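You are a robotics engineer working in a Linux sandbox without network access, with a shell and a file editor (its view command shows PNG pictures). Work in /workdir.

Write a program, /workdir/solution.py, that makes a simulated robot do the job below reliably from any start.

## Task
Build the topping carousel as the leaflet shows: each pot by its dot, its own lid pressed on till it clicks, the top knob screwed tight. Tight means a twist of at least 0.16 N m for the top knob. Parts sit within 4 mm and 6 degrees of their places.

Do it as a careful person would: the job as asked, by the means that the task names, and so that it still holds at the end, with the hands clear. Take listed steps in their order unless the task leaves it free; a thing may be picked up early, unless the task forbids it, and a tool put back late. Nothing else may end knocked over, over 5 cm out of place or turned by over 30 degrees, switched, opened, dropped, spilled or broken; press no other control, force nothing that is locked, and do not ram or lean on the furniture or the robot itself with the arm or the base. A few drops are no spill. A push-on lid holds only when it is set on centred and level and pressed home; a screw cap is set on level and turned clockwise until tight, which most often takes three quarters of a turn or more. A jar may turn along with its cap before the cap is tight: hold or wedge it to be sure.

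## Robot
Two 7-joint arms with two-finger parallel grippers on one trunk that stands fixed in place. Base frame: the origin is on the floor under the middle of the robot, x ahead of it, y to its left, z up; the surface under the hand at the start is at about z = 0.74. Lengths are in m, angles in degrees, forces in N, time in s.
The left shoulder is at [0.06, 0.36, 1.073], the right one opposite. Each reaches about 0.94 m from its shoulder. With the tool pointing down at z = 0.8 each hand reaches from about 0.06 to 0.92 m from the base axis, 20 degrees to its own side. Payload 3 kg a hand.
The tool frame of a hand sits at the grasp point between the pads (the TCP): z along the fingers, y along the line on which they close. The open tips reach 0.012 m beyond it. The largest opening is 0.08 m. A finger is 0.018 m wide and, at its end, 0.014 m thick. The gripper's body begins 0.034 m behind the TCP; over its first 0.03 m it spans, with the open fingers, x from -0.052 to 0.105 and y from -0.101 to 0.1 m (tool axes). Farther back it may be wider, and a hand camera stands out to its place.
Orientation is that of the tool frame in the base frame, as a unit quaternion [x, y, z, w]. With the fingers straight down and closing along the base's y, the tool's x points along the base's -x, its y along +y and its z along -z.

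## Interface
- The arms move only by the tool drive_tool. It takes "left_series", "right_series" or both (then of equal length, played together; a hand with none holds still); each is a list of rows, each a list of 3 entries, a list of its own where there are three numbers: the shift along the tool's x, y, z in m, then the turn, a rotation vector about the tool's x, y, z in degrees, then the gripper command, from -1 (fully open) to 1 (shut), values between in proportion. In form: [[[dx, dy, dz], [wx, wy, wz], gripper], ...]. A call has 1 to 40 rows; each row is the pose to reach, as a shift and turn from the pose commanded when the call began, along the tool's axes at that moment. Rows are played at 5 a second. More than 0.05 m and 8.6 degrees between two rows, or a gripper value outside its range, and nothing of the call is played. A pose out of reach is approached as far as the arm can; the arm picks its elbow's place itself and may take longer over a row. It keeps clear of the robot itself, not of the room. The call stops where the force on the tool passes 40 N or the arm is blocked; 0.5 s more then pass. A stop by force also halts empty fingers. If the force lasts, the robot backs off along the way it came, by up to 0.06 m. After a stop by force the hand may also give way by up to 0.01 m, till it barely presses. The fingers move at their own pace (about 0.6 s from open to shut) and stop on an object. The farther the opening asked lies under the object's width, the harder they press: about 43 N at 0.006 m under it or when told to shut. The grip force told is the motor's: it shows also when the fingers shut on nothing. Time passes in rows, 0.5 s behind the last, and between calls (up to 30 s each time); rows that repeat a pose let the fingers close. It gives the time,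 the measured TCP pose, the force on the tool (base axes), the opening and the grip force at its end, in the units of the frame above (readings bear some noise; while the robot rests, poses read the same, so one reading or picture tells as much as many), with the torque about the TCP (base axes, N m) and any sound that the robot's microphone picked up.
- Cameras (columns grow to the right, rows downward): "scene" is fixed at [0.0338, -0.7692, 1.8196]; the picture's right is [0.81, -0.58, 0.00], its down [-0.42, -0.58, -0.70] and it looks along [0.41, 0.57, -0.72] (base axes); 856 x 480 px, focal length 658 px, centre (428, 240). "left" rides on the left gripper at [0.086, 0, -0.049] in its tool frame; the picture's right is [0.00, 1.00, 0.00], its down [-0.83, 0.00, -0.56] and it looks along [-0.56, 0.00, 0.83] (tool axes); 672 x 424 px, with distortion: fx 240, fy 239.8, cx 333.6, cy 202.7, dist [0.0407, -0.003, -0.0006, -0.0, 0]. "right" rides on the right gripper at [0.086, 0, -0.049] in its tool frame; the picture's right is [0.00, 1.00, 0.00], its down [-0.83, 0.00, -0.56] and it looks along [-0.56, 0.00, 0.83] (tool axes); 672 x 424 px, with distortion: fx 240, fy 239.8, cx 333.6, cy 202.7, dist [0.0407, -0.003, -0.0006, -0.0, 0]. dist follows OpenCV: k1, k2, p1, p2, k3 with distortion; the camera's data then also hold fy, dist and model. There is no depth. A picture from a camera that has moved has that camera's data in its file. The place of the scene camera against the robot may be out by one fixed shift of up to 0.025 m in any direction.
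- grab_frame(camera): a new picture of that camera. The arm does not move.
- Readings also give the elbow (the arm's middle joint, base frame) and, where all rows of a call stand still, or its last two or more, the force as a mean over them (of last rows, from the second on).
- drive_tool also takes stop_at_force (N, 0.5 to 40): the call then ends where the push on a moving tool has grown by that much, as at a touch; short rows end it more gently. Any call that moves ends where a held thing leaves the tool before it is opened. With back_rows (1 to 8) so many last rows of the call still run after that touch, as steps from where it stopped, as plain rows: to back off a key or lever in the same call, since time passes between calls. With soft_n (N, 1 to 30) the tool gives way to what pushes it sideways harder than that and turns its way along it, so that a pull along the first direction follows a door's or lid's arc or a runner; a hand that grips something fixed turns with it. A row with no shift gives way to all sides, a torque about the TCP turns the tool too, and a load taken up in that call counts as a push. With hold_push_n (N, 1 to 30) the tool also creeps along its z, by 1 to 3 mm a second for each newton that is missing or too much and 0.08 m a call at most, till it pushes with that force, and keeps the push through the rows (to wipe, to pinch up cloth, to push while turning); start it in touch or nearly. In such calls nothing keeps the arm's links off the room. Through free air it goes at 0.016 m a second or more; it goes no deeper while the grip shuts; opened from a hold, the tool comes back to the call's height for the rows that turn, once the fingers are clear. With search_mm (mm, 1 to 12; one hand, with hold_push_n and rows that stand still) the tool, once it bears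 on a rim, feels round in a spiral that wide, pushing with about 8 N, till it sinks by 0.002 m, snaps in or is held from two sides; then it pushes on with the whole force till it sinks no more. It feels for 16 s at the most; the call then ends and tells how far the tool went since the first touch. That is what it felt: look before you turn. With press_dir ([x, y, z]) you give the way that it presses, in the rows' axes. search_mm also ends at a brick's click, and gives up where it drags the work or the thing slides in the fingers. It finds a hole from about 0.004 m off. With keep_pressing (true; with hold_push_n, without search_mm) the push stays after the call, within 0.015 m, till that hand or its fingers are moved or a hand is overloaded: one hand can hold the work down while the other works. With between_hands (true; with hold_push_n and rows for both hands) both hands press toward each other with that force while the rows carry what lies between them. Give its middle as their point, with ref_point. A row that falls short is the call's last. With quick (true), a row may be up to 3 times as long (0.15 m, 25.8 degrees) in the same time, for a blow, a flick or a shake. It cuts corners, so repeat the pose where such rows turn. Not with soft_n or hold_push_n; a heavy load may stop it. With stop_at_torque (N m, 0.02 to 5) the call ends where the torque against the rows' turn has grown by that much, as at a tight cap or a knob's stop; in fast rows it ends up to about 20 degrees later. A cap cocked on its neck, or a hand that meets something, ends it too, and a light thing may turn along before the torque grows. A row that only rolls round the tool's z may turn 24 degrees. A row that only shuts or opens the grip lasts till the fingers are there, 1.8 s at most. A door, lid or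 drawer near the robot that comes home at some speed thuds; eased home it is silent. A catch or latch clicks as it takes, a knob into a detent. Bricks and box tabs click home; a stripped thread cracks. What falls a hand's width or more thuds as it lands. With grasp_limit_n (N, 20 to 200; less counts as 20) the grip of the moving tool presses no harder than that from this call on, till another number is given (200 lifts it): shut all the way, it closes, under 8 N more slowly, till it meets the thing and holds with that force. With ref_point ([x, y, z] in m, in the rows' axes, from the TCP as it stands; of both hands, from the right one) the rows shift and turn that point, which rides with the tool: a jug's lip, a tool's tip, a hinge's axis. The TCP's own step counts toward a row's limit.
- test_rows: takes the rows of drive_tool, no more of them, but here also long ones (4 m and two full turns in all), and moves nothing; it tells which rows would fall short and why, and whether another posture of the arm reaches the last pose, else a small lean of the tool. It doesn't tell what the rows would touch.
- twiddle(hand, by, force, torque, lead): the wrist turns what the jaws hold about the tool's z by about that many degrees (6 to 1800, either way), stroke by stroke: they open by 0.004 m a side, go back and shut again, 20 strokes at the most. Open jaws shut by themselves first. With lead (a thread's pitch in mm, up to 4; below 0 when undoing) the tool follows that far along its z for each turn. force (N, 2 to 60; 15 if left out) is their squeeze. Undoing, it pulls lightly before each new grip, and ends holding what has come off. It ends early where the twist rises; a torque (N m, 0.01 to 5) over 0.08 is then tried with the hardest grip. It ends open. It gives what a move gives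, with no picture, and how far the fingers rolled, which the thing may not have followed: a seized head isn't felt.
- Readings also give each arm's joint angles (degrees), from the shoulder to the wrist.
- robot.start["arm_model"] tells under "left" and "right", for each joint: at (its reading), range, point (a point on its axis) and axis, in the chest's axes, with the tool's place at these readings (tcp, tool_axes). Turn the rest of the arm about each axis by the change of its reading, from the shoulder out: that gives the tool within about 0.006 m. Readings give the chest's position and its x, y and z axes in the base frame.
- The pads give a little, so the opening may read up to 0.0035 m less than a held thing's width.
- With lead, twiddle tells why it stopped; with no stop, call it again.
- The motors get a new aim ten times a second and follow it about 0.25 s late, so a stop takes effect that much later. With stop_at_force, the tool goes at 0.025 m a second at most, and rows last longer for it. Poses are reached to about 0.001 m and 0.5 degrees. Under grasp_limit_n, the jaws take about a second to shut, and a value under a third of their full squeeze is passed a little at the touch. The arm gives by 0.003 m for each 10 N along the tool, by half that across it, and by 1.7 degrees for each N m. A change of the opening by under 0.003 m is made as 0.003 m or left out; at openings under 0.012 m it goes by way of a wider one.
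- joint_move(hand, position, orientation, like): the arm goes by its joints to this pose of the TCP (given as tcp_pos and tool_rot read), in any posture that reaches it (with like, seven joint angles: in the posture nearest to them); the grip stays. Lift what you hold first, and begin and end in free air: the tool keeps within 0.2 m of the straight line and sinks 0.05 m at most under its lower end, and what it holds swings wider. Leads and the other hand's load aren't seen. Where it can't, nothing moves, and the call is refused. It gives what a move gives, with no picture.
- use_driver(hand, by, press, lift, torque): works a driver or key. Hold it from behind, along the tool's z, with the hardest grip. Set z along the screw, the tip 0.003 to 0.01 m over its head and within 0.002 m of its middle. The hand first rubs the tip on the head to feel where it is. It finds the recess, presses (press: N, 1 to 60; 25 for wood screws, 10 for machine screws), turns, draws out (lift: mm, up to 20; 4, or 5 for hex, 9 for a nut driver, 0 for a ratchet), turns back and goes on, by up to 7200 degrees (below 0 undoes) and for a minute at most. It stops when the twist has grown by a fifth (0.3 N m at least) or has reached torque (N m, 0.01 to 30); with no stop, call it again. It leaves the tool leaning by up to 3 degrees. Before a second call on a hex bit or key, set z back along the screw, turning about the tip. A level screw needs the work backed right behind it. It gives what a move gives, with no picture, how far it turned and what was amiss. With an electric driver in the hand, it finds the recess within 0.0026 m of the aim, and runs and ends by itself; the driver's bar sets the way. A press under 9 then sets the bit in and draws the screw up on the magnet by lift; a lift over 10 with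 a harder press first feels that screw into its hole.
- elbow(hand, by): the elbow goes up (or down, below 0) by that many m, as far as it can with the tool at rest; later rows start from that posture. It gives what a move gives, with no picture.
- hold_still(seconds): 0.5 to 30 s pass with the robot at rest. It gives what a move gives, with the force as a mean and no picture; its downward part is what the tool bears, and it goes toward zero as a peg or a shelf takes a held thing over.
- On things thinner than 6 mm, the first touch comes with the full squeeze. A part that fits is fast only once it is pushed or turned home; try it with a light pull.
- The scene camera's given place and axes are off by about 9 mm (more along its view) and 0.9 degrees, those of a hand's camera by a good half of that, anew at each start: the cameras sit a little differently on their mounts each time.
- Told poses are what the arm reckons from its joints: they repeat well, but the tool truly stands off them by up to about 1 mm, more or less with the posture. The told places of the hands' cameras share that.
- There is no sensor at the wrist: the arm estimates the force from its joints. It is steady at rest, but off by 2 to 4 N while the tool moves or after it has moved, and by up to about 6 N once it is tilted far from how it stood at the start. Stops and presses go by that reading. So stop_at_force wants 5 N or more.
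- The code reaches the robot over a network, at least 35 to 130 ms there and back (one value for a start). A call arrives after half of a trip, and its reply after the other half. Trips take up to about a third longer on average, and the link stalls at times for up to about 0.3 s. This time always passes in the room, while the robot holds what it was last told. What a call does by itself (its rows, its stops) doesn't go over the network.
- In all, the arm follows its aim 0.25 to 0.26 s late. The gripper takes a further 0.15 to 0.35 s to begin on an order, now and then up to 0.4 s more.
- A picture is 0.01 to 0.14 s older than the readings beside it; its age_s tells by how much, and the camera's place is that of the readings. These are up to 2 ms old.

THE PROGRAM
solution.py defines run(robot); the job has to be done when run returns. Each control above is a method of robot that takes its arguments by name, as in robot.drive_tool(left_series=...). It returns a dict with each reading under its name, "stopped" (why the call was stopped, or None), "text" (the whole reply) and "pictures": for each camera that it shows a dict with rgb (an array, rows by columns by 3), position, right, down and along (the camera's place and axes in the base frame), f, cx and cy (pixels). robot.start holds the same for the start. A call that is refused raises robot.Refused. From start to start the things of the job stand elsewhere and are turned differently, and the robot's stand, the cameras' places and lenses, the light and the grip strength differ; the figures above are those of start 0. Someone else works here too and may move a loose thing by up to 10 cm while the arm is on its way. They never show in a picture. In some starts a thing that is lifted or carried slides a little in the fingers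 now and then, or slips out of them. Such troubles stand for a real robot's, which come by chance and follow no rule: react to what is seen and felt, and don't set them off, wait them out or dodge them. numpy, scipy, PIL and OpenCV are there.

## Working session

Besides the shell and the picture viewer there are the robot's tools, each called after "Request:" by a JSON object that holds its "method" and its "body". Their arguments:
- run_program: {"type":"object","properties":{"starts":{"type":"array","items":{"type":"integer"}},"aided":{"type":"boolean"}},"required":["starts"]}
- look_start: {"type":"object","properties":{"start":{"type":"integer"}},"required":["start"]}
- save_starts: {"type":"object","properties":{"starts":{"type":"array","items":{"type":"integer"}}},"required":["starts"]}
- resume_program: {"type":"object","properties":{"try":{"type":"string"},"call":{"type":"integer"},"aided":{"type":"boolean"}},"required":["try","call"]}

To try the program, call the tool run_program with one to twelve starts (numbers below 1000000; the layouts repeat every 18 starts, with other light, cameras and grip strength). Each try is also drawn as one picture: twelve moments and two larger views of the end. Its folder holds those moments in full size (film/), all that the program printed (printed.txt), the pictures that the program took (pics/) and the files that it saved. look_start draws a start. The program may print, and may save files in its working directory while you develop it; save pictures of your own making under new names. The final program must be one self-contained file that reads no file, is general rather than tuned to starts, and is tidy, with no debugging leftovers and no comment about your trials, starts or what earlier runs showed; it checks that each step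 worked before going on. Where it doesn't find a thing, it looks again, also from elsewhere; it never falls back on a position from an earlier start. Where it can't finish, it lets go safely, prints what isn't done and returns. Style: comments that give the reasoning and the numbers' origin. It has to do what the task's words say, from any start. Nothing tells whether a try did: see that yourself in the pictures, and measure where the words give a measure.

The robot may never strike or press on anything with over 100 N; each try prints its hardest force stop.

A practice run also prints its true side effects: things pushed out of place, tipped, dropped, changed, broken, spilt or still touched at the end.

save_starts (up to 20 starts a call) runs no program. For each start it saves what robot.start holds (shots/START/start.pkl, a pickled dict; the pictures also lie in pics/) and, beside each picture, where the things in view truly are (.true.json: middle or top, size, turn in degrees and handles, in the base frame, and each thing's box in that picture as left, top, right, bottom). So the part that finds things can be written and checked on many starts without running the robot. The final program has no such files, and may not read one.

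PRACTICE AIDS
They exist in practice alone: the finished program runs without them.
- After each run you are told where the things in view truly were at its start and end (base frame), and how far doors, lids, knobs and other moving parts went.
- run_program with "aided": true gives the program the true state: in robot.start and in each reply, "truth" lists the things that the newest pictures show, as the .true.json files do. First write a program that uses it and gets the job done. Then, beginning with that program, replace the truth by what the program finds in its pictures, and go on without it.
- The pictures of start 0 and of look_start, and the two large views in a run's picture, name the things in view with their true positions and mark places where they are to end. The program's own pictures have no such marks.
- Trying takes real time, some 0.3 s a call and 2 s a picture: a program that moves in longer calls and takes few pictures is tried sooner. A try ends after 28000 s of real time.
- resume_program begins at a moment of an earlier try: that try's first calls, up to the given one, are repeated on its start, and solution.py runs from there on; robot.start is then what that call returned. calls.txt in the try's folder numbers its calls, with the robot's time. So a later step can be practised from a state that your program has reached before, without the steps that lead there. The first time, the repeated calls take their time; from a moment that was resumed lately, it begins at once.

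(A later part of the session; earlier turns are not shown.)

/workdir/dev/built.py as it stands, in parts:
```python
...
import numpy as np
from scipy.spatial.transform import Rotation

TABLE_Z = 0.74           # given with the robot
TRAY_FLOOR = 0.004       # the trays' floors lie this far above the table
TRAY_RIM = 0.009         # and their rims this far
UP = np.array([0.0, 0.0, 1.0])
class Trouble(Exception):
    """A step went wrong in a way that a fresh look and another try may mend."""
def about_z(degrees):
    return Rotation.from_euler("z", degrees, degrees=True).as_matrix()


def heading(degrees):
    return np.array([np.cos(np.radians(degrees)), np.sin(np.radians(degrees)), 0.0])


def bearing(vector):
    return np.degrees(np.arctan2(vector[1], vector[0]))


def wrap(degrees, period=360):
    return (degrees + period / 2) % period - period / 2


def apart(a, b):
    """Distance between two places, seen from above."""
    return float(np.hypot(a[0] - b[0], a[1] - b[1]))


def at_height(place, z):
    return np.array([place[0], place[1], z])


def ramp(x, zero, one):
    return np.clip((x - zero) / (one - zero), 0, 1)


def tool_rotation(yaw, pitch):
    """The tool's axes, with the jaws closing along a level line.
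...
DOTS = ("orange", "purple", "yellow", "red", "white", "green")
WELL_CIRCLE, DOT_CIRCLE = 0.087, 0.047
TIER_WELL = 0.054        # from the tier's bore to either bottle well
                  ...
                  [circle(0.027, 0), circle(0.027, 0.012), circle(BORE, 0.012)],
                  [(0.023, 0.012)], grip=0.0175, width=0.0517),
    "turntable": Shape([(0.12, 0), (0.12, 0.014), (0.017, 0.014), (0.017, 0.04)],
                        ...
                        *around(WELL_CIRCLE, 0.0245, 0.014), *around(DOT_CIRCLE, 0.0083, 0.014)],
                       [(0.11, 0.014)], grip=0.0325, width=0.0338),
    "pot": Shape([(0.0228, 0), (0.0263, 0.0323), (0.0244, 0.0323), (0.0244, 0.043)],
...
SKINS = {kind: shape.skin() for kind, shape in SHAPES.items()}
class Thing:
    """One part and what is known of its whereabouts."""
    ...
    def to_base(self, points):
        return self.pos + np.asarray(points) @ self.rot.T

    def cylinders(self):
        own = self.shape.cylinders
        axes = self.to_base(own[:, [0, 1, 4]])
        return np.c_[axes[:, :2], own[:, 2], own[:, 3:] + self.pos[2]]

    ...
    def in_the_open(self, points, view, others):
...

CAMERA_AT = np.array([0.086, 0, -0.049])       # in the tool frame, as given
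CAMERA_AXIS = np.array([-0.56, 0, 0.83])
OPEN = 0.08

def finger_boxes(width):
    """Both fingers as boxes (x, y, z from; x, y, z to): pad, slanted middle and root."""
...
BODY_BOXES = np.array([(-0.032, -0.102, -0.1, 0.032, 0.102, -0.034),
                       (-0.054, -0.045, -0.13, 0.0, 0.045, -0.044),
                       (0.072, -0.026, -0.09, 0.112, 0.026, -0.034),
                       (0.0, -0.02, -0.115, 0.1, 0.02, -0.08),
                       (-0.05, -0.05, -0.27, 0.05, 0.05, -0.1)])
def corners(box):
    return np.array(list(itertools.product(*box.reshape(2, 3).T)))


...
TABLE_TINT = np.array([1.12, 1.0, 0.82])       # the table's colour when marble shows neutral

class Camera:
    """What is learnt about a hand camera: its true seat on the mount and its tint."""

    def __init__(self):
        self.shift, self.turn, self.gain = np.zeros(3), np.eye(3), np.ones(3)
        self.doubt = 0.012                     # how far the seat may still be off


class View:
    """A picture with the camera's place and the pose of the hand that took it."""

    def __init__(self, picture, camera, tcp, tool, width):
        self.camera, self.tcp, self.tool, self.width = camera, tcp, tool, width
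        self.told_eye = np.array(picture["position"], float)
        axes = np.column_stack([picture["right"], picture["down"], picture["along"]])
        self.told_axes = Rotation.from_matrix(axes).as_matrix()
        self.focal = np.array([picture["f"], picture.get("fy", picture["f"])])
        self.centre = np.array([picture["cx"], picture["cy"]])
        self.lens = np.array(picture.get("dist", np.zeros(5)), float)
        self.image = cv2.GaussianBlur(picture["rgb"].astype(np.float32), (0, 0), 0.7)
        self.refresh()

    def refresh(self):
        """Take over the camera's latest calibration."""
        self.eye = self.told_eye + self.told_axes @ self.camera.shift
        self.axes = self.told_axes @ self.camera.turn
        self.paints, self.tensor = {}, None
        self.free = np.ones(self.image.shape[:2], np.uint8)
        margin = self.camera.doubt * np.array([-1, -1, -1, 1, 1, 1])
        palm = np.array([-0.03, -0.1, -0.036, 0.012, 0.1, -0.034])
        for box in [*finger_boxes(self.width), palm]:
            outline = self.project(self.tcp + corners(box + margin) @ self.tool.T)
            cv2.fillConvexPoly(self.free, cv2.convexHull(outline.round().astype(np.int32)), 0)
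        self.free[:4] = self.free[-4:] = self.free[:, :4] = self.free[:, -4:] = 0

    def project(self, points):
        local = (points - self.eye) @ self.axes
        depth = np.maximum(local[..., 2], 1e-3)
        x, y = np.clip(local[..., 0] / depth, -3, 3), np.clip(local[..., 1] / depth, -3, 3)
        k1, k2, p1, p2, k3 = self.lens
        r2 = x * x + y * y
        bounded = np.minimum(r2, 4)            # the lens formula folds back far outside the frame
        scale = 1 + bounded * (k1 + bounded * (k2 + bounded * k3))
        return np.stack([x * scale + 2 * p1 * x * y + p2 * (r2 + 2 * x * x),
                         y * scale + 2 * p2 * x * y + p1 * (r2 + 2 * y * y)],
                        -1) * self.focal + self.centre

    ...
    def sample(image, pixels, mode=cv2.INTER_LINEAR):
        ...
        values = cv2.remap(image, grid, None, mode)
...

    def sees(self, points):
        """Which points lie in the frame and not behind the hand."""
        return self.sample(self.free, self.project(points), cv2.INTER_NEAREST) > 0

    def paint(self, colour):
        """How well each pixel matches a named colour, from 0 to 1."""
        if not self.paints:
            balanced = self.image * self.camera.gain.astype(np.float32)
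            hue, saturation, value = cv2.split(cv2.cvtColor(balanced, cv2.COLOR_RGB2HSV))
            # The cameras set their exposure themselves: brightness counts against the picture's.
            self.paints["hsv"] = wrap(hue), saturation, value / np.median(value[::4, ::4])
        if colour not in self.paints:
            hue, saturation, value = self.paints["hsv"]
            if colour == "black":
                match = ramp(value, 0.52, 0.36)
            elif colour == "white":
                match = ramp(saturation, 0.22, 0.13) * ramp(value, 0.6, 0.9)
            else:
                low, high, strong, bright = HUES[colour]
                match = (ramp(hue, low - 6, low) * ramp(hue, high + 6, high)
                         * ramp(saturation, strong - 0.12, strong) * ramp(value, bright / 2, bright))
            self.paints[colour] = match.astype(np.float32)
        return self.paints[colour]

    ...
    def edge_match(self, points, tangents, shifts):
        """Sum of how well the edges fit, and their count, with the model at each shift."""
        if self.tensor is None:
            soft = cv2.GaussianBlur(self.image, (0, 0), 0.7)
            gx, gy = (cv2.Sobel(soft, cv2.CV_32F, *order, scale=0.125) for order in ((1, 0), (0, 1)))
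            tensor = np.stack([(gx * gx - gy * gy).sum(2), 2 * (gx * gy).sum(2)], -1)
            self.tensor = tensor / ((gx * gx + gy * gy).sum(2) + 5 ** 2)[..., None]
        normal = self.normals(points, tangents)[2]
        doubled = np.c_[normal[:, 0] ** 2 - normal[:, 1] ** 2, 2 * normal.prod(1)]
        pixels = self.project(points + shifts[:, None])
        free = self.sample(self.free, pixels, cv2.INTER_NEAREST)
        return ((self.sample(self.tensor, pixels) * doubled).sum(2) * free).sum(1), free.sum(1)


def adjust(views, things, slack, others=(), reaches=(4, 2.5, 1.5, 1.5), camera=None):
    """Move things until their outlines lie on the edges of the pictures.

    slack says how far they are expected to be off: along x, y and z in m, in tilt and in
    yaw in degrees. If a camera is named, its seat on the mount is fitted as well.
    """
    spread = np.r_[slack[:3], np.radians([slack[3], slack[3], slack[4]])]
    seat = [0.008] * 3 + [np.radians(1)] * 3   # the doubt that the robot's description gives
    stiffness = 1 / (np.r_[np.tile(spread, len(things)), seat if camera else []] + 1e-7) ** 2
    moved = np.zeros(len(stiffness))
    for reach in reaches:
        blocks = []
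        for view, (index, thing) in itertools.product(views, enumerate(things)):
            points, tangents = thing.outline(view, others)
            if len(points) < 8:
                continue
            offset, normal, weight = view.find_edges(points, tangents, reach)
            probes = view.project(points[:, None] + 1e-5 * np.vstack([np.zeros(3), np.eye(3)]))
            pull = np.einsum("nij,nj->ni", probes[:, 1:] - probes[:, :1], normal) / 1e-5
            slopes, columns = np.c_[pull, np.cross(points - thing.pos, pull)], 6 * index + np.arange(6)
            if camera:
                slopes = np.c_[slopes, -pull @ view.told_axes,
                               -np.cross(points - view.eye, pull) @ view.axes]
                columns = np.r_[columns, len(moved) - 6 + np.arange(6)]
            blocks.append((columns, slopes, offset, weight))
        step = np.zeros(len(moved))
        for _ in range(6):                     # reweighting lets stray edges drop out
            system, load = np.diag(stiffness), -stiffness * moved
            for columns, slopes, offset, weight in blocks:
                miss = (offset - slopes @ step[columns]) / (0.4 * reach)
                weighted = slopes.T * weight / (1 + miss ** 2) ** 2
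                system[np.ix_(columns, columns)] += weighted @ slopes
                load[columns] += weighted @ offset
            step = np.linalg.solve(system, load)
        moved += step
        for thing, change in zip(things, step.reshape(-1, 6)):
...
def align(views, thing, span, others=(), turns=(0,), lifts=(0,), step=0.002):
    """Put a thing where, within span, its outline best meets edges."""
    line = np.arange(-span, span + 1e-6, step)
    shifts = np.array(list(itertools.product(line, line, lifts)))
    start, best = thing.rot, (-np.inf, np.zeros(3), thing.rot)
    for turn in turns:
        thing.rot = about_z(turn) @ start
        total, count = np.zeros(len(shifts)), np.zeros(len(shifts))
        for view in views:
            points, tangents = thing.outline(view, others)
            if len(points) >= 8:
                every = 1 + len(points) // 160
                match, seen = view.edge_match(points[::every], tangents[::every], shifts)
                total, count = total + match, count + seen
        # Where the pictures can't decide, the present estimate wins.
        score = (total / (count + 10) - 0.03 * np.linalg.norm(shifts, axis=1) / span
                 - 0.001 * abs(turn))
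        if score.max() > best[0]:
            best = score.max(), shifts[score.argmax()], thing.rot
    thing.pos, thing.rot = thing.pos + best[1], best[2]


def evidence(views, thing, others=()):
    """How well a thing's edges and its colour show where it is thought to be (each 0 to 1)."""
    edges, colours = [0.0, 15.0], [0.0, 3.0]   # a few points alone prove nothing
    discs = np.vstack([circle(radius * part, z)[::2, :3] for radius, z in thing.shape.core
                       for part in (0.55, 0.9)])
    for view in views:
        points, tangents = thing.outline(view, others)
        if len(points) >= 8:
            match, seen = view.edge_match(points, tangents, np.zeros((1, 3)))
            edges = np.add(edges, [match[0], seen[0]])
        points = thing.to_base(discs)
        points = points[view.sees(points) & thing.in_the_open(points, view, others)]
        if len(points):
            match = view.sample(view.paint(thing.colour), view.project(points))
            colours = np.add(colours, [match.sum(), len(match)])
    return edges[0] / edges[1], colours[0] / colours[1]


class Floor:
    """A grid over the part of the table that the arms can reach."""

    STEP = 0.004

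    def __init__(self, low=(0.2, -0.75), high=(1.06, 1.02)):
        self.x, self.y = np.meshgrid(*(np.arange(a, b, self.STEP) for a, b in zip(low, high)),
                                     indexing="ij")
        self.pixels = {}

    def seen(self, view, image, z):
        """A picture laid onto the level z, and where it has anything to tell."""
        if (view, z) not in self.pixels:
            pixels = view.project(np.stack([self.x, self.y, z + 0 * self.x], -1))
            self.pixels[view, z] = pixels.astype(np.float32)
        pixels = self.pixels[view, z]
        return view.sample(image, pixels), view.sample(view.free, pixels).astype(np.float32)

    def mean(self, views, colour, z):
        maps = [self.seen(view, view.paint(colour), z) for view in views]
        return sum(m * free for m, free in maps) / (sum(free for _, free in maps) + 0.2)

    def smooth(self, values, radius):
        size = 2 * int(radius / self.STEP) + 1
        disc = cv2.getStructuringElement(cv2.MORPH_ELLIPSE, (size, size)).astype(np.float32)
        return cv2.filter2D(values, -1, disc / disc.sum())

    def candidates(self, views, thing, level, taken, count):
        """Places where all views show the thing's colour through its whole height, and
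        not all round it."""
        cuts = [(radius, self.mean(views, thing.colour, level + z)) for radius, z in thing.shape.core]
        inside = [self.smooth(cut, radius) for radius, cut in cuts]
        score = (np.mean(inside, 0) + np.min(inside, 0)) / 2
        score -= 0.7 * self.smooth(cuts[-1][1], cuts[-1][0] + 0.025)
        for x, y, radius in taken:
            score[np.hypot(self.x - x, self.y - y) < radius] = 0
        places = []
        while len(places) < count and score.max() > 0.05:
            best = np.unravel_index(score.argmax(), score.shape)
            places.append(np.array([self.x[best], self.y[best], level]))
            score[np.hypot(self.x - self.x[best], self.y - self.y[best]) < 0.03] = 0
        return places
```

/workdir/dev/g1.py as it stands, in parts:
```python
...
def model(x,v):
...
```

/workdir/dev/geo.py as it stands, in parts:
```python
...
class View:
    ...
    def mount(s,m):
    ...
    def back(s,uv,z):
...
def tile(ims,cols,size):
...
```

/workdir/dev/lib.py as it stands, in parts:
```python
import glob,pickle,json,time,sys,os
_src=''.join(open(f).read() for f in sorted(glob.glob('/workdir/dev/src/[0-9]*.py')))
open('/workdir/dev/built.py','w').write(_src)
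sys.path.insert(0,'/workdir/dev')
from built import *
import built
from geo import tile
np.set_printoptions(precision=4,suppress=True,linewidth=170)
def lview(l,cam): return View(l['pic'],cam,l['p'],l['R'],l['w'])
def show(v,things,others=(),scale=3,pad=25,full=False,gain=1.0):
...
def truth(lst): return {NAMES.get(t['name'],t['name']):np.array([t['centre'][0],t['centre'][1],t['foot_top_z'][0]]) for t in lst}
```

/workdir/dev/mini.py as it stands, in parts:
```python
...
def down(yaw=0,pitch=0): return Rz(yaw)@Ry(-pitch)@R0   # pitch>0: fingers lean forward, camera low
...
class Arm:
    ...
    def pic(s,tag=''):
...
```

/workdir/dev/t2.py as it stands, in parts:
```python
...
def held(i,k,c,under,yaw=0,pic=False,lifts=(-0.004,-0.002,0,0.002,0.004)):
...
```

View /workdir/dev/m.png

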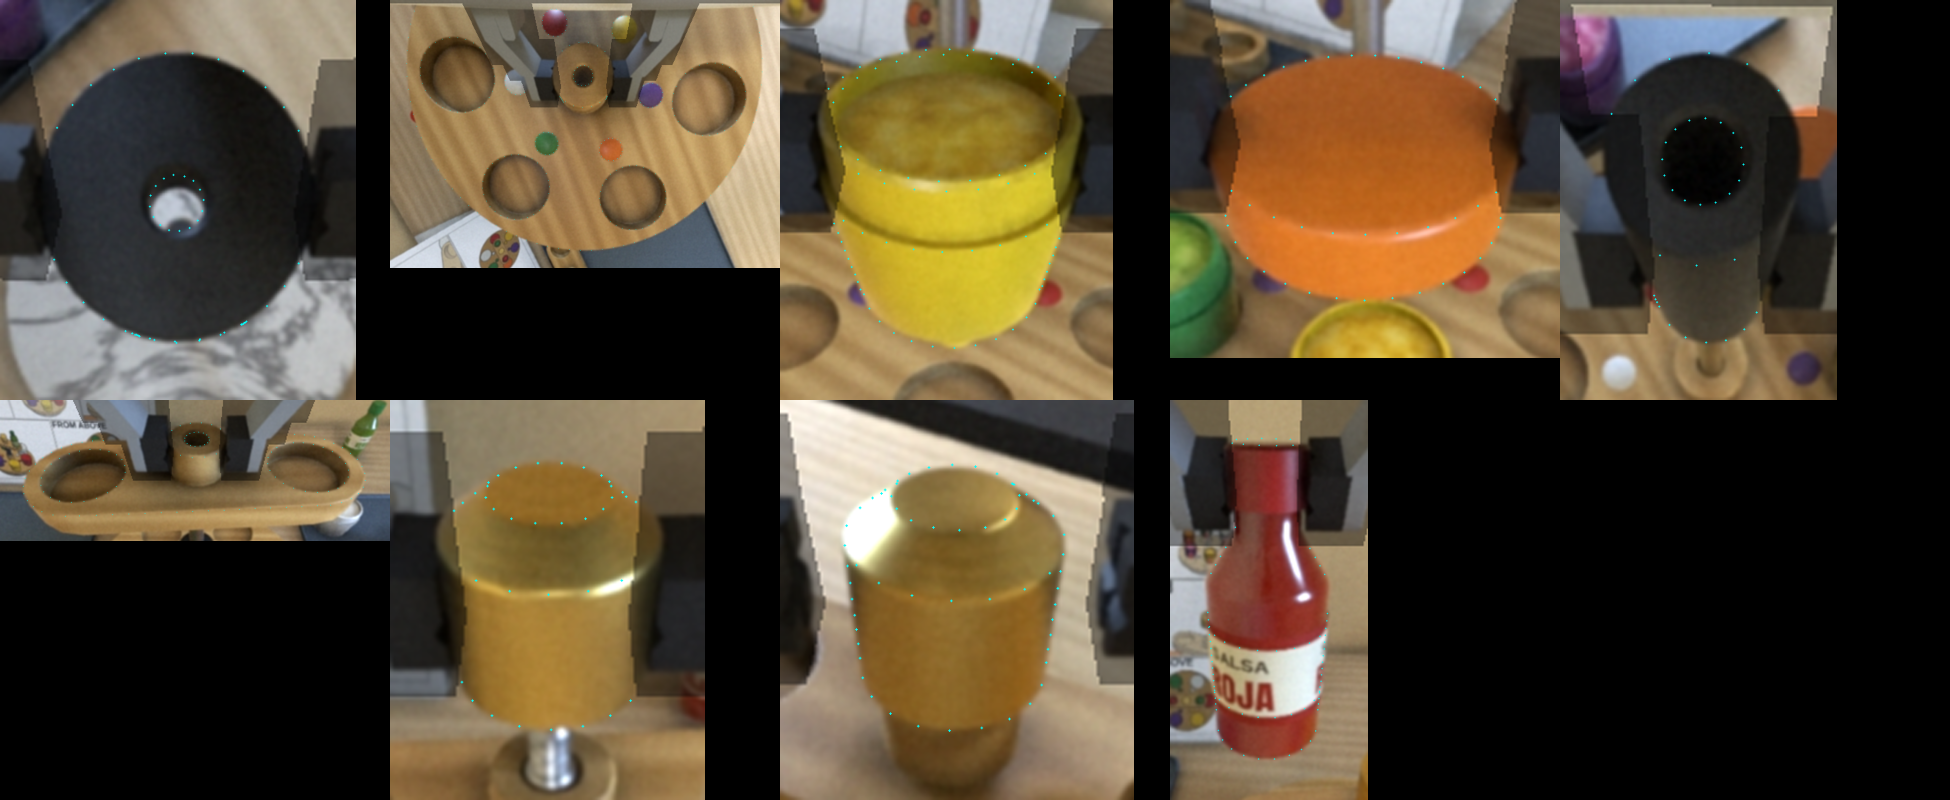

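View /workdir/dev/m2.png

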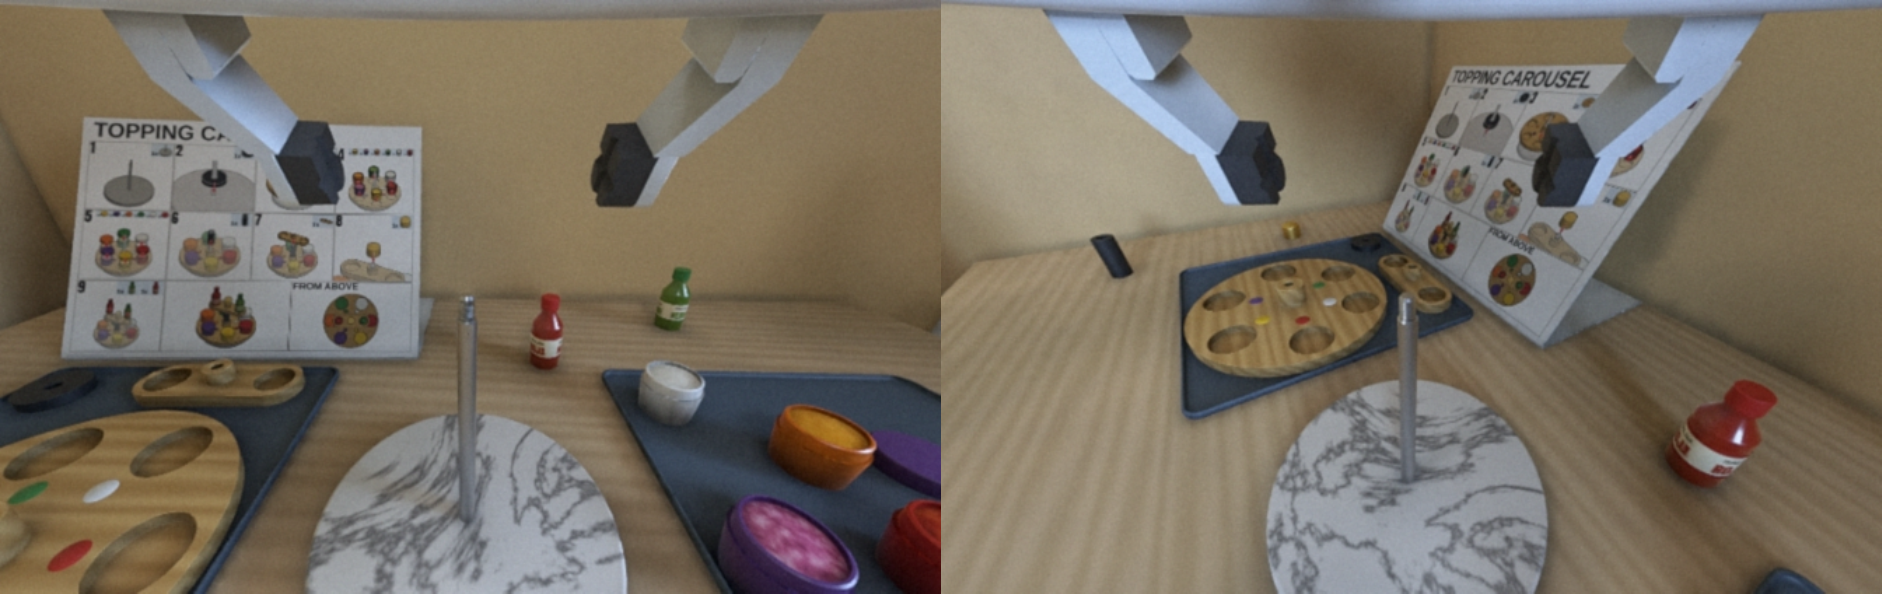

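```bash
cd /workdir/dev; python3 - <<'E'
from geo import *
np.set_printoptions(precision=4,suppress=True)
L=pickle.load(open('../runs/007_start0/log.pkl','rb')); m=np.load('m0.npy')
def ray(l,uv):
    v=View(l['pic']); v.mount(m); uv=np.array([671,423])-np.array(uv)/1.4; q=v.back([uv],v.p[2]-1)[0]; d=q-v.p; return v.p,d/np.linalg.norm(d)
for n,a,b in (('TR',(421,127),(799,61)),('BR',(419,358),(602,346)),('BL',(62,357),(442,226)),('TL',(85,118),(511,66))):
    o,d=ray(L[28],a); o2,d2=ray(L[32],b)
    t=np.linalg.lstsq(np.c_[d,-d2],o2-o,rcond=None)[0]; print(n,o+d*t[0],o2+d2*t[1])
for uv in ((600,301),(900,309)): o,d=ray(L[28],uv); print('far edge',o+d*(0.74-o[2])/d[2])
E
cat > t3.py <<'E'
from lib import *
ims=[]
for s in range(6):
    L=pickle.load(open(f'../runs/011_start{s}/log.pkl','rb')); T={}
    for l in L: T.update(truth(l['truth']))
    fl=Floor(); out=[]
    for i in (0,2,8):
        v=lview(L[i],Camera())
        g,f=fl.seen(v,np.log(v.image.sum(2)+1),0.74)
        band=cv2.GaussianBlur(g,(0,0),sigmaX=2,sigmaY=0.6)-cv2.GaussianBlur(g,(0,0),sigmaX=2,sigmaY=2.0)
        rows=(fl.x[:,0]>0.3)&(fl.x[:,0]<0.65)
        e=np.where(f>0,abs(band),np.nan)[rows]; prof=np.nanmedian(e,0)
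        out.append(prof)
    ys=fl.y[0]
    print(s,'tt',T['turntable'][1])
    for p in out[:2]: print('  L',' '.join('%2.0f'%(1000*np.interp(T['turntable'][1]+d,ys,p)) for d in np.arange(0.24,0.48,0.01)))
    print('  R',' '.join('%2.0f'%(1000*np.interp(T['turntable'][1]-d,ys,out[2])) for d in np.arange(0.84,1.08,0.01)))
E
python3 -W ignore t3.py
```

```text
TR [0.9821 0.1945 1.0037] [0.9822 0.1944 1.0027]
BR [0.8343 0.1932 0.742 ] [0.8353 0.1943 0.7438]
BL [0.838  0.622  0.7427] [0.8377 0.6214 0.741 ]
TL [0.9807 0.613  1.0047] [0.9809 0.6129 1.0036]
far edge [ 1.0173 -0.0952  0.74  ]
far edge [ 0.9896 -0.5525  0.74  ]
0 tt 0.408
  L 20 19 18 16 16 17 14 14 15 14 15 16 12  6  4  3  2  2  2  1  1  1  1  1
  L 21 22 21 19 17 18 17 16 17 15 15 15 13  8  7  4  2  1  2  1  1  2  2  2
  R 17 16 14 14 13 13 15 14 11  4  2  2  2  2  2  2  2  2  2  2  2  2  3  2  3
1 tt 0.558
  L 17 18 17 18 17 16 15 15 15 15 14 15 14 10  4  2  1  1  1  1  1  1  1  1
  L 18 18 17 17 17 16 16 16 16 16 17 16 14  9  5  5  2  1  1  1  1  1  1  1
  R 17 16 17 17 17 17 15 15 15 10  4  3  3  3  2  2  2  2  2  2  2  2  2  2  2
2 tt 0.408
  L 16 17 15 15 15 14 15 14 15 15 16 13  6  2  2  1  1  1  1  1  1  1  1  1
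  L 18 18 18 17 16 16 16 17 16 18 17 10  4  3  3  2  1  1  1  1  1  1  1  1
  R 17 17 16 15 15 15 16 17 10  3  2  2  3  2  2  2  2  3  2  2  3  3  4  3  3
3 tt 0.408
  L 22 21 20 19 18 15 15 16 15 15 16 15 12  5  1  1  1  1  1  1  1  1  1  1
  L 23 23 23 23 19 18 16 16 16 17 17 16 12  5  4  3  2  1  1  1  1  1  1  1
  R 17 17 18 17 16 17 17 17 16 10  3  2  2  1  1  1  2  1  2  2  2  2  2  2  1
4 tt 0.288
  L 15 16 17 19 21 21 18 19 17 14 15 13 14 14 13  7  3  1  1  1  1  1  1  1
  L 17 16 19 23 23 22 21 21 18 17 15 16 17 18 13  7  5  5  2  1  1  1  2  1
  R 20 17 17 18 18 18 19 14  5  2  2  3  3  2  2  2  2  2  3  3  3  3  3  3  3
5 tt 0.608
  L 22 22 21 20 19 17 17 17 15 15 15 15 15 10  3  2  1  2  2  2  2  2  2  2
  L 22 22 22 21 20 22 22 22 22 18 18 17 16 10  4  4  4  3  3  3  3  3  3  3
  R 16 17 16 15 15 15 16 17 15  8  2  1  1  2  1  1  1  1  2  1  2  2  2  1  1
```

```bash
cd /workdir/dev/src; python3 - <<'E'
import re
s=open('30_vision.py').read()
a=s.index('class Camera:'); b=s.index('    def project(self')
s=s[:a]+'''class Camera:
    """What is learnt about a hand camera: its true seat on the mount and its tint."""

    def __init__(self, picture, tcp, tool):
        eye, axes = self.told(picture)
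        self.eye_in_tool, self.axes_in_tool = (eye - tcp) @ tool, tool.T @ axes
        self.shift, self.turn, self.gain = np.zeros(3), np.eye(3), np.ones(3)
        self.doubt = 0.01                      # how far the seat may still be off

    @staticmethod
    def told(picture):
        axes = np.column_stack([picture["right"], picture["down"], picture["along"]])
        return np.array(picture["position"], float), Rotation.from_matrix(axes).as_matrix()


class View:
    """A picture with the camera's place and the pose of the hand that took it."""

    def __init__(self, picture, camera, width):
        self.camera, self.width = camera, width
        self.told_eye, self.told_axes = camera.told(picture)
        self.tool = self.told_axes @ camera.axes_in_tool.T
        self.tcp = self.told_eye - self.tool @ camera.eye_in_tool
        self.focal = np.array([picture["f"], picture.get("fy", picture["f"])])
        self.centre = np.array([picture["cx"], picture["cy"]])
        self.lens = np.array(picture.get("dist", np.zeros(5)), float)
        self.image = cv2.GaussianBlur(picture["rgb"].astype(np.float32), (0, 0), 0.7)
        self.tensor = None
        self.refresh()

    def refresh(self):
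        """Take over the camera's latest calibration."""
        self.eye = self.told_eye + self.told_axes @ self.camera.shift
        self.axes = self.told_axes @ self.camera.turn
        self.paints = {}
        # The fingers, and the palm's rounded edge as it shows at the picture's border.
        self.hand = (np.vstack([finger_boxes(self.width), (-0.03, -0.1, -0.04, 0.012, 0.1, -0.034)])
                     + self.camera.doubt * np.array([-1, -1, -1, 1, 1, 1]))
        self.free = np.ones(self.image.shape[:2], np.uint8)
        for box in self.hand:
            outline = self.project(self.tcp + corners(box) @ self.tool.T)
            cv2.fillConvexPoly(self.free, cv2.convexHull(outline.round().astype(np.int32)), 0)

'''+s[b:]
a=s.index('    def sees(self'); b=s.index('    def paint(self')
s=s[:a]+'''    def sees(self, points):
        """Which points lie in the frame and not behind the hand."""
        pixels = self.project(points)
        framed = ((pixels > 4) & (pixels < np.array(self.free.shape[::-1]) - 5)).all(1)
        eye, ray = (self.eye - self.tcp) @ self.tool, (points - self.eye) @ self.tool
        walls = (self.hand.reshape(-1, 2, 3) - eye) / (ray[:, None, None] + 1e-12)
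        enters, leaves = walls.min(2).max(2), walls.max(2).min(2)
        return framed & ~((enters < np.minimum(leaves, 1)) & (leaves > 0)).any(1)

'''+s[b:]
s=s.replace('''        """Sum of how well the edges fit, and their count, with the model at each shift."""''','''        """How well the picture's edges run along the model's, summed, at each shift."""''')
a=s.index("        pixels = self.project(points + shifts[:, None])"); b=s.index("def adjust(")
s=s[:a]+'''        return (self.sample(self.tensor, self.project(points + shifts[:, None])) * doubled).sum((1, 2))


'''+s[b:]
s=s.replace('''        total, count = np.zeros(len(shifts)), np.zeros(len(shifts))
''','''        total, count = np.zeros(len(shifts)), 0
''').replace('''                match, seen = view.edge_match(points[::every], tangents[::every], shifts)
                total, count = total + match, count + seen
''','''                total += view.edge_match(points[::every], tangents[::every], shifts)
                count += len(points[::every])
''').replace('''            match, seen = view.edge_match(points, tangents, np.zeros((1, 3)))
            edges = np.add(edges, [match[0], seen[0]])
''','''            match = view.edge_match(points, tangents, np.zeros((1, 3)))
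            edges = np.add(edges, [match[0], len(points)])
''')
s=s.replace('''            elif colour == "white":''','''            elif colour == "slate":
                match = ramp(abs(hue), 100, 140) * ramp(hue, -100, -125, ) if False else ramp(abs(wrap(hue - 210)), 45, 30) * ramp(saturation, 0.05, 0.15)
            elif colour == "white":''').replace("ramp(abs(hue), 100, 140) * ramp(hue, -100, -125, ) if False else ","")
s=s.replace('match = ramp(value, 0.52, 0.36)','match = ramp(value, 0.5, 0.33) * ramp(saturation, 0.6, 0.4)')
s=s.replace('''    spread = np.r_[slack[:3], np.radians([slack[3], slack[3], slack[4]])]
    seat = [0.008] * 3 + [np.radians(1)] * 3   # the doubt that the robot's description gives
    stiffness = 1 / (np.r_[np.tile(spread, len(things)), seat if camera else []] + 1e-7) ** 2
    moved = np.zeros(len(stiffness))
''','''    spread = np.r_[slack[:3], np.radians(slack[3:])] + 1e-7
    frame = np.kron(np.eye(2), about_z(yaw))
    seat = np.diag([0.008 ** -2] * 3 + [np.radians(1) ** -2] * 3)   # as the description gives it
    stiffness = block_diag(*[frame @ np.diag(spread ** -2) @ frame.T] * len(things),
                           *[seat] * bool(camera))
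    moved = np.zeros(len(stiffness))
''').replace("system, load = np.diag(stiffness), -stiffness * moved","system, load = stiffness.copy(), -stiffness @ moved")
s=s.replace("reaches=(4, 2.5, 1.5, 1.5), camera=None):","reaches=(4, 2.5, 1.5, 1.5), camera=None, yaw=0):")
s=s.replace('''    slack says how far they are expected to be off: along x, y and z in m, in tilt and in
    yaw in degrees. If a camera is named, its seat on the mount is fitted as well.''','''    slack says how far they are expected to be off: along and about x, y and z, with these
    axes turned by yaw. If a camera is named, its seat on the mount is fitted as well.''')
a=s.index('class Floor:')
s=s[:a]+'''class Floor:
    """Pictures laid onto a grid over the part of the table that the arms can reach."""

    STEP = 0.004

    def __init__(self, views):
        self.views, self.pixels = views, {}
        self.x, self.y = np.meshgrid(np.arange(0.2, 1.06, self.STEP),
                                     np.arange(-0.75, 1.1, self.STEP), indexing="ij")

    def seen(self, view, image, z):
        """A picture laid onto the level z, and where it has anything to tell."""
        if (view, z) not in self.pixels:
            pixels = view.project(np.stack([self.x, self.y, z + 0 * self.x], -1))
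            # Flatter than some 35 degrees, things hide one another too much.
            steep = ramp(np.hypot(self.x - view.eye[0], self.y - view.eye[1]) / (view.eye[2] - z), 1.5, 0.8)
            weight = view.sample(view.free, pixels) * steep
            self.pixels[view, z] = pixels.astype(np.float32), weight.astype(np.float32)
        pixels, weight = self.pixels[view, z]
        return view.sample(image, pixels), weight

    def mean(self, colour, z):
        maps = [self.seen(view, view.paint(colour), z) for view in self.views]
        return sum(m * weight for m, weight in maps) / (sum(weight for _, weight in maps) + 0.1)

    def smooth(self, values, radius, half_length=0.0, yaw=0.0):
        """The mean over a disc, or over a bar with round ends."""
        line = np.arange(-int((radius + half_length) / self.STEP), 1) * self.STEP
        x, y = np.meshgrid(*[np.r_[line, -line[-2::-1]]] * 2, indexing="ij")
        along, across = np.tensordot(about_z(-yaw)[:2, :2], [x, y], 1)
        kernel = np.hypot(np.maximum(abs(along) - half_length, 0), across) <= radius
        return cv2.filter2D(values, -1, (kernel / kernel.sum()).astype(np.float32))

    def near(self, place, radius):
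        return np.hypot(self.x - place[0], self.y - place[1]) < radius

    def candidates(self, thing, level, allowed, count):
        """Places and yaws where the views show the thing's colour through its whole
        height, and not all round it."""
        cuts = [(radius, self.mean(thing.colour, level + z)) for radius, z in thing.shape.core]
        half_length, yaws = (TIER_WELL, range(0, 180, 15)) if thing.kind == "tier" else (0, [0])
        scores = []
        for yaw in yaws:
            inside = [self.smooth(cut, radius, half_length, yaw) for radius, cut in cuts]
            round_about = self.smooth(cuts[-1][1], cuts[-1][0] + 0.025, half_length, yaw)
            scores.append((np.mean(inside, 0) + np.min(inside, 0)) / 2 - 0.7 * round_about)
        score, found = np.max(scores, 0) * allowed, []
        while len(found) < count and score.max() > 0.05:
            best = np.unravel_index(score.argmax(), score.shape)
            place = np.array([self.x[best], self.y[best], level])
            found.append((place, yaws[np.argmax([layer[best] for layer in scores])]))
            score[self.near(place, 0.03)] = 0
        return found


'''
s=s.replace('CAMERA_AT = np.array([0.086, 0, -0.049])       # in the tool frame, as given\nCAMERA_AXIS = np.array([-0.56, 0, 0.83])\n','')
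open('30_vision.py','w').write(s)
s=open('10_head.py').read().replace("from scipy.spatial","from scipy.linalg import block_diag\nfrom scipy.spatial"); open('10_head.py','w').write(s)
s=open('20_shapes.py').read().replace("grip=0.0175","grip=0.0148").replace("grip=0.0325","grip=0.0295"); open('20_shapes.py','w').write(s)
E
cat > 40_arm.py <<'E'
# ---------------------------------------------------------------------------- moving

class Chain:
    """An arm's joints, to judge poses before the arm is sent there."""

    def __init__(self, model, chest):
        self.at, self.range = np.radians(model["at"]), np.array(model["range"], float)
        self.points = np.array(model["point"]) + chest
        self.axes = np.array(model["axis"]) / np.linalg.norm(model["axis"], axis=1)[:, None]
        self.cross = np.cross(np.eye(3), self.axes[:, None])
        self.tcp = np.array(model["tcp"]) + chest
        self.tool = Rotation.from_matrix(np.transpose(model["tool_axes"])).as_matrix()
        self.shoulder, self.sense = self.points[0], -np.sign(self.axes[0, 2])

    def forward(self, angles):
        turn, shift = np.tile(np.eye(3), (len(angles), 1, 1)), np.zeros((len(angles), 3))
        points, axes = [], []
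        for point, axis, cross, angle in zip(self.points, self.axes, self.cross, (angles - self.at).T):
            points.append(turn @ point + shift)
            axes.append(turn @ axis)
            angle = angle[:, None, None]
            turn = turn @ (np.eye(3) + np.sin(angle) * cross + (1 - np.cos(angle)) * (cross @ cross))
            shift = points[-1] - turn @ point
        return turn @ self.tcp + shift, turn @ self.tool, np.stack(points, 1), np.stack(axes, 1)

    def solve(self, tcps, yaws, tools):
        """How strained the arm is at each pose (infinite if out of reach), and where its
        joints lie. The elbow is kept up, which is how the arm carries it."""
        azimuth = np.arctan2(*(tcps - self.shoulder).T[1::-1])
        angles = np.tile(np.radians([0, 30, 0, 110, 0, 50, 0]), (len(tcps), 1))
        angles[:, 0], angles[:, 6] = -self.sense * azimuth, self.sense * (np.radians(yaws) - azimuth)
        for damping in [1e-3] * 7 + [3e-5] * 7:
            tcp, tool, points, axes = self.forward(angles)
            # A radian counts as 0.2 m, the length of hand and wrist.
            twist = Rotation.from_matrix(tools @ tool.transpose(0, 2, 1)).as_rotvec()
            error = np.c_[tcps - tcp, 0.2 * twist]
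            slopes = np.concatenate([np.cross(axes, tcp[:, None] - points), 0.2 * axes], 2)
            slopes[:, 2] = 0
            normal = slopes.transpose(0, 2, 1) @ slopes + damping * np.eye(6)
            change = (slopes @ np.linalg.solve(normal, error[..., None]))[..., 0]
            angles += change / np.maximum(1, abs(change).max(1) / 0.4)[:, None]
            angles[:, 3] = np.maximum(angles[:, 3], np.radians(28))
        angles = np.degrees(angles)
        # The controller stops stretching at an elbow of 33 degrees; the other margins allow
        # for its picking a slightly different posture.
        limits = self.range + np.array([[20], [10], [0], [31], [20], [15], [22]]) * [1, -1]
        spare = np.minimum(angles - limits[:, 0], limits[:, 1] - angles)
        strain = (ramp(spare, 25, 0) ** 2).sum(1)
        feasible = (np.linalg.norm(error, axis=1) < 0.002) & (spare > 0).all(1)
        return np.where(feasible, strain, np.inf), points


class Arm:
    """One arm. Rows count from the pose last commanded, which no reply tells, so it is
    tracked here as the aim."""

    def __init__(self, robot, side):
        self.robot, self.side = robot, side
        self.chain = Chain(robot.start["arm_model"][side], np.array(robot.start["chest position"]))
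        self.heard = ""
        self.read(robot.start)
        self.aim, self.aim_tool, self.opening = self.tcp, self.tool, OPEN
        picture = robot.start["pictures"].get(side) or self.picture()
        self.camera = Camera(picture, self.tcp, self.tool)
        self.parked = False
        self.held = None

    def read(self, reply):
        self.tcp = np.array(reply[f"{self.side}_tcp_pos"])
        self.tool = Rotation.from_quat(reply[f"{self.side}_tool_rot"]).as_matrix()
        self.width = reply[f"{self.side}_width"]
        self.force = np.array(reply[f"{self.side}_contact_force"])
        self.joints = reply[f"{self.side}_joint angles"]
        self.heard += str(reply.get("heard") or "")

    def picture(self):
        return self.robot.grab_frame(camera=self.side)["pictures"][self.side]

    def look(self):
        return View(self.picture(), self.camera, self.width)

    def angles(self):
        """Yaw and pitch of the aim. The yaw counts on past 180 as the last joint does."""
        rough = bearing(self.aim - self.chain.shoulder) + self.chain.sense * self.joints[6]
        yaw = rough + wrap(bearing(self.aim_tool[:, 1]) - 90 - rough)
        return yaw, np.degrees(np.arcsin(self.aim_tool[:, 2] @ heading(yaw)))

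    def rows(self, places, tools):
        turns = Rotation.from_matrix(self.aim_tool.T @ tools).as_rotvec(degrees=True)
        grip = float(np.clip(1 - 2 * self.opening / OPEN, -1, 1))
        return {f"{self.side}_series": [[shift.tolist(), turn.tolist(), grip] for shift, turn
                                        in zip((places - self.aim) @ self.aim_tool, turns)]}

    def move(self, place=None, yaw=None, pitch=None, opening=None, step=0.045, rest=0, **options):
        """Go in a straight line, then stay for some rows. True if a touch ended the move."""
        start, origin = np.array([*self.aim, *self.angles()]), self.aim
        goal = start.copy()
        for part, value in ((slice(3), place), (3, yaw), (4, pitch)):
            goal[part] = start[part] if value is None else value
        self.opening = self.opening if opening is None else opening
        self.parked = False
        way = goal - start
        # A row may turn 8.6 degrees; 7 leaves room to take out a small sideways lean.
        count = int(max(np.linalg.norm(way[:3]) / step, np.linalg.norm(way[3:]) / 7)) + 1
        poses = start + np.minimum(np.arange(1, count + rest + 1) / count, 1)[:, None] * way
        # A call takes 40 rows, and its turns have to stay under half a turn.
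        calls = int(max(len(poses) / 40.01, np.linalg.norm(way[3:]) / 160)) + 1
        for part in np.array_split(poses, calls):
            tools = tool_rotation(part[:, 3], part[:, 4])
            reply = self.robot.drive_tool(**self.rows(part[:, :3], tools), **options)
            self.read(reply)
            self.aim, self.aim_tool = part[-1, :3], tools[-1]
            note(self, reply, goal, options)  # DBG
            stopped = reply["stopped"]
            if stopped and "row's line" in stopped:
                along = way[:3] / (np.linalg.norm(way[:3]) + 1e-9)
                self.aim = origin + along * (along @ (self.tcp - origin))
            elif stopped or "out of reach" in reply["text"]:
                self.aim, self.aim_tool = self.tcp, self.tool
            else:
                self.follow_reading()
            if self.held and self.width < self.held.shape.width - 0.006:
                raise Trouble("it slipped out of the fingers")
            if "out of reach" in reply["text"]:
                raise Trouble("a pose was out of reach")
            if stopped and not options:
                raise Trouble(stopped)
            if stopped:
                return True
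        return False

    def follow_reading(self):
        """The tool scatters by 0.5 mm about the commanded pose, so a reading corrects the aim
        only in part, unless they differ by much more, as they do after a push."""
        gap = self.tcp - self.aim
        turn = Rotation.from_matrix(self.tool @ self.aim_tool.T).as_rotvec()
        self.aim = self.aim + gap * (1 if np.linalg.norm(gap) > 0.003 else 0.15)
        turn *= 1 if np.linalg.norm(turn) > np.radians(2) else 0.15
        self.aim_tool = Rotation.from_rotvec(turn).as_matrix() @ self.aim_tool

    def feel(self, z, step=0.0015, force=6):
        """Lower the TCP to z, or till it touches. Contacts are stiff (3.3 N a mm) and a stop
        comes 0.3 s late, hence the short steps."""
        return self.move(at_height(self.aim, z), step=step, stop_at_force=force)

    def can_follow(self, poses):
        """Ask the robot whether it reaches these poses (x, y, z, yaw, pitch) in turn."""
        poses, fine = [np.array([*self.aim, *self.angles()]), *np.array(poses)], []
        for start, goal in itertools.pairwise(poses):
            count = int(abs(goal - start)[3:].max() / 60) + 1
            fine += [start + (goal - start) * (i + 1) / count for i in range(count)]
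        fine = np.array(fine)
        reply = self.robot.test_rows(**self.rows(fine[:, :3], tool_rotation(fine[:, 3], fine[:, 4])))
        note("test", poses[1:], reply["text"])  # DBG
        return "fall short" not in reply["text"]


E
cat > 50_table.py <<'E'
# ---------------------------------------------------------------------------- the table

LEAFLET_HEIGHT, LEAFLET_LEAN = 0.27, 0.52      # it goes back 0.52 m for each m up
STANDING = (0.004, 0.004, 0.0015, 0, 0, 0)     # slack of a thing that stands on a known level


class Table:
    """The parts, and the room that there is between them."""

    def __init__(self):
        kinds = [("foot", "white"), ("ring", "black"), ("turntable", "wood"), ("spacer", "black"),
                 ("tier", "wood"), ("knob", "brass"), ("bottle", "green"), ("bottle", "red"),
                 *itertools.product(("pot", "lid"), DOTS)]
        self.things = [Thing(kind, colour) for kind, colour in kinds]
        self.trays = []                        # the corners of each
        self.fixed = np.zeros((0, 3))          # points on the trays' rims and on the leaflet
        self.left_end = self.far_end = np.inf  # there are walls beyond these
        self.floor = self.open_top = self.bare = None

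    def __getitem__(self, name):
        return next(thing for thing in self.things if thing.name == name)

    def known(self):
        return [thing for thing in self.things if thing.pos is not None]

    def level(self, place):
        on_tray = any(cv2.pointPolygonTest(tray, (float(place[0]), float(place[1])), False) > 0
                      for tray in self.trays)
        return TABLE_Z + TRAY_FLOOR * on_tray

    def read_room(self, views):
        """Find the trays, the leaflet and the table's ends."""
        floor = self.floor = Floor(views)
        self.trays, rims = [], []
        slate = floor.smooth(floor.mean("slate", TABLE_Z + TRAY_RIM), 0.005) > 0.4
        for patch in self.patches(floor, slate, 0.012):
            middle, size, angle = cv2.minAreaRect(patch)
            self.trays.append(cv2.boxPoints((middle, size, angle)))
            rim = cv2.boxPoints((middle, np.subtract(size, 0.006), angle))
            rims += [np.linspace(a, b, 40) for a, b in zip(rim, np.roll(rim, 1, 0))]
        fixed = [np.c_[rim, np.full(len(rim), TABLE_Z + TRAY_RIM)] for rim in rims]

        # The table's grain runs along y and stripes it every 0.02 m; walls and floor have none.
        grain = np.zeros(floor.x.shape, np.float32)
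        for view in views:
            shade, weight = floor.seen(view, np.log(view.image.sum(2) + 1), TABLE_Z)
            stripes = (cv2.GaussianBlur(shade, (0, 0), sigmaX=2, sigmaY=0.6)
                       - cv2.GaussianBlur(shade, (0, 0), sigmaX=2, sigmaY=2.0))
            whole = cv2.erode(np.float32(weight > 0.5), np.ones((9, 9)))
            grain = np.maximum(grain, cv2.medianBlur(abs(stripes), 5) * whole)
        grained = floor.smooth(np.float32(grain > 0.007), 0.012) > 0.5
        rows = floor.y[0, grained[(floor.x[:, 0] > 0.3) & (floor.x[:, 0] < 0.65)].mean(0) > 0.6]
        right_end, self.left_end = rows.min(), rows.max()
        self.open_top = (floor.y > right_end) & (floor.y < self.left_end)

        # The leaflet is the white patch behind the turntable; its foot is the near border.
        white = (floor.mean("white", TABLE_Z) > 0.5) & (floor.x > self["turntable"].pos[0] + 0.1)
        self.far_end = floor.x.max()
        for patch in self.patches(floor, white & self.open_top, 0.015):
            front = np.percentile(patch[:, 0], 0.5)
            low, high = np.percentile(patch[patch[:, 0] < front + 0.025, 1], [0, 100])
            y, rise = np.meshgrid(np.arange(low - 0.01, high + 0.02, 0.012),
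                                  np.arange(0, LEAFLET_HEIGHT, 0.012))
            fixed.append(np.c_[front + LEAFLET_LEAN * rise.ravel(), y.ravel(), TABLE_Z + rise.ravel()])
            self.open_top &= ~((floor.x > front) & (floor.y > low) & (floor.y < high))
            self.far_end = front + LEAFLET_LEAN * LEAFLET_HEIGHT + 0.02
            note("leaflet", front, low, high)  # DBG
        self.fixed = np.vstack([self.fixed[:0], *fixed])
        off_trays = np.ones(floor.x.shape, np.uint8)
        for tray in self.trays:
            cells = (tray - [floor.x[0, 0], floor.y[0, 0]])[:, ::-1] / floor.STEP
            cv2.fillConvexPoly(off_trays, cells.round().astype(np.int32), 0)
        self.bare = ((floor.smooth(np.float32(off_trays * self.open_top), 0.06) > 0.999)
                     & (floor.smooth(np.float32(grained), 0.08) > 0.85))
        note("room", right_end, self.left_end, self.far_end, [tray.round(3).tolist() for tray in self.trays])  # DBG

    @staticmethod
    def patches(floor, mask, least_area):
        joined = cv2.morphologyEx(np.uint8(mask), cv2.MORPH_CLOSE, np.ones((5, 5)))
        count, labels = cv2.connectedComponents(joined)
        patches = [np.float32(np.c_[floor.x[labels == i], floor.y[labels == i]]) for i in range(1, count)]
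        return [patch for patch in patches if len(patch) * floor.STEP ** 2 > least_area]

    def confirm(self, views, thing, span, slack=STANDING, turns=(0,), lifts=(0,)):
        """Fit a thing that should be about where it was last known. False if it is not there."""
        before = thing.pos, thing.rot
        align(views, thing, span, self.known(), turns, lifts)
        adjust(views, [thing], slack, self.known())
        edges, colour = evidence(views, thing, self.known())
        note("confirm", thing.name, thing.pos, (thing.pos - before[0]) * 1000, "yaw %.1f tilt %.1f e %.2f c %.2f" % (thing.yaw, np.degrees(np.arccos(min(1, thing.rot[2, 2]))), edges, colour))  # DBG
        if edges > 0.22 and colour > 0.3:
            return True
        thing.pos, thing.rot = before
        return False

    def search(self, views, things):
        """Find things whose places are not known, anywhere that the views show."""
        floor, trials = Floor(views), []
        for thing in things:
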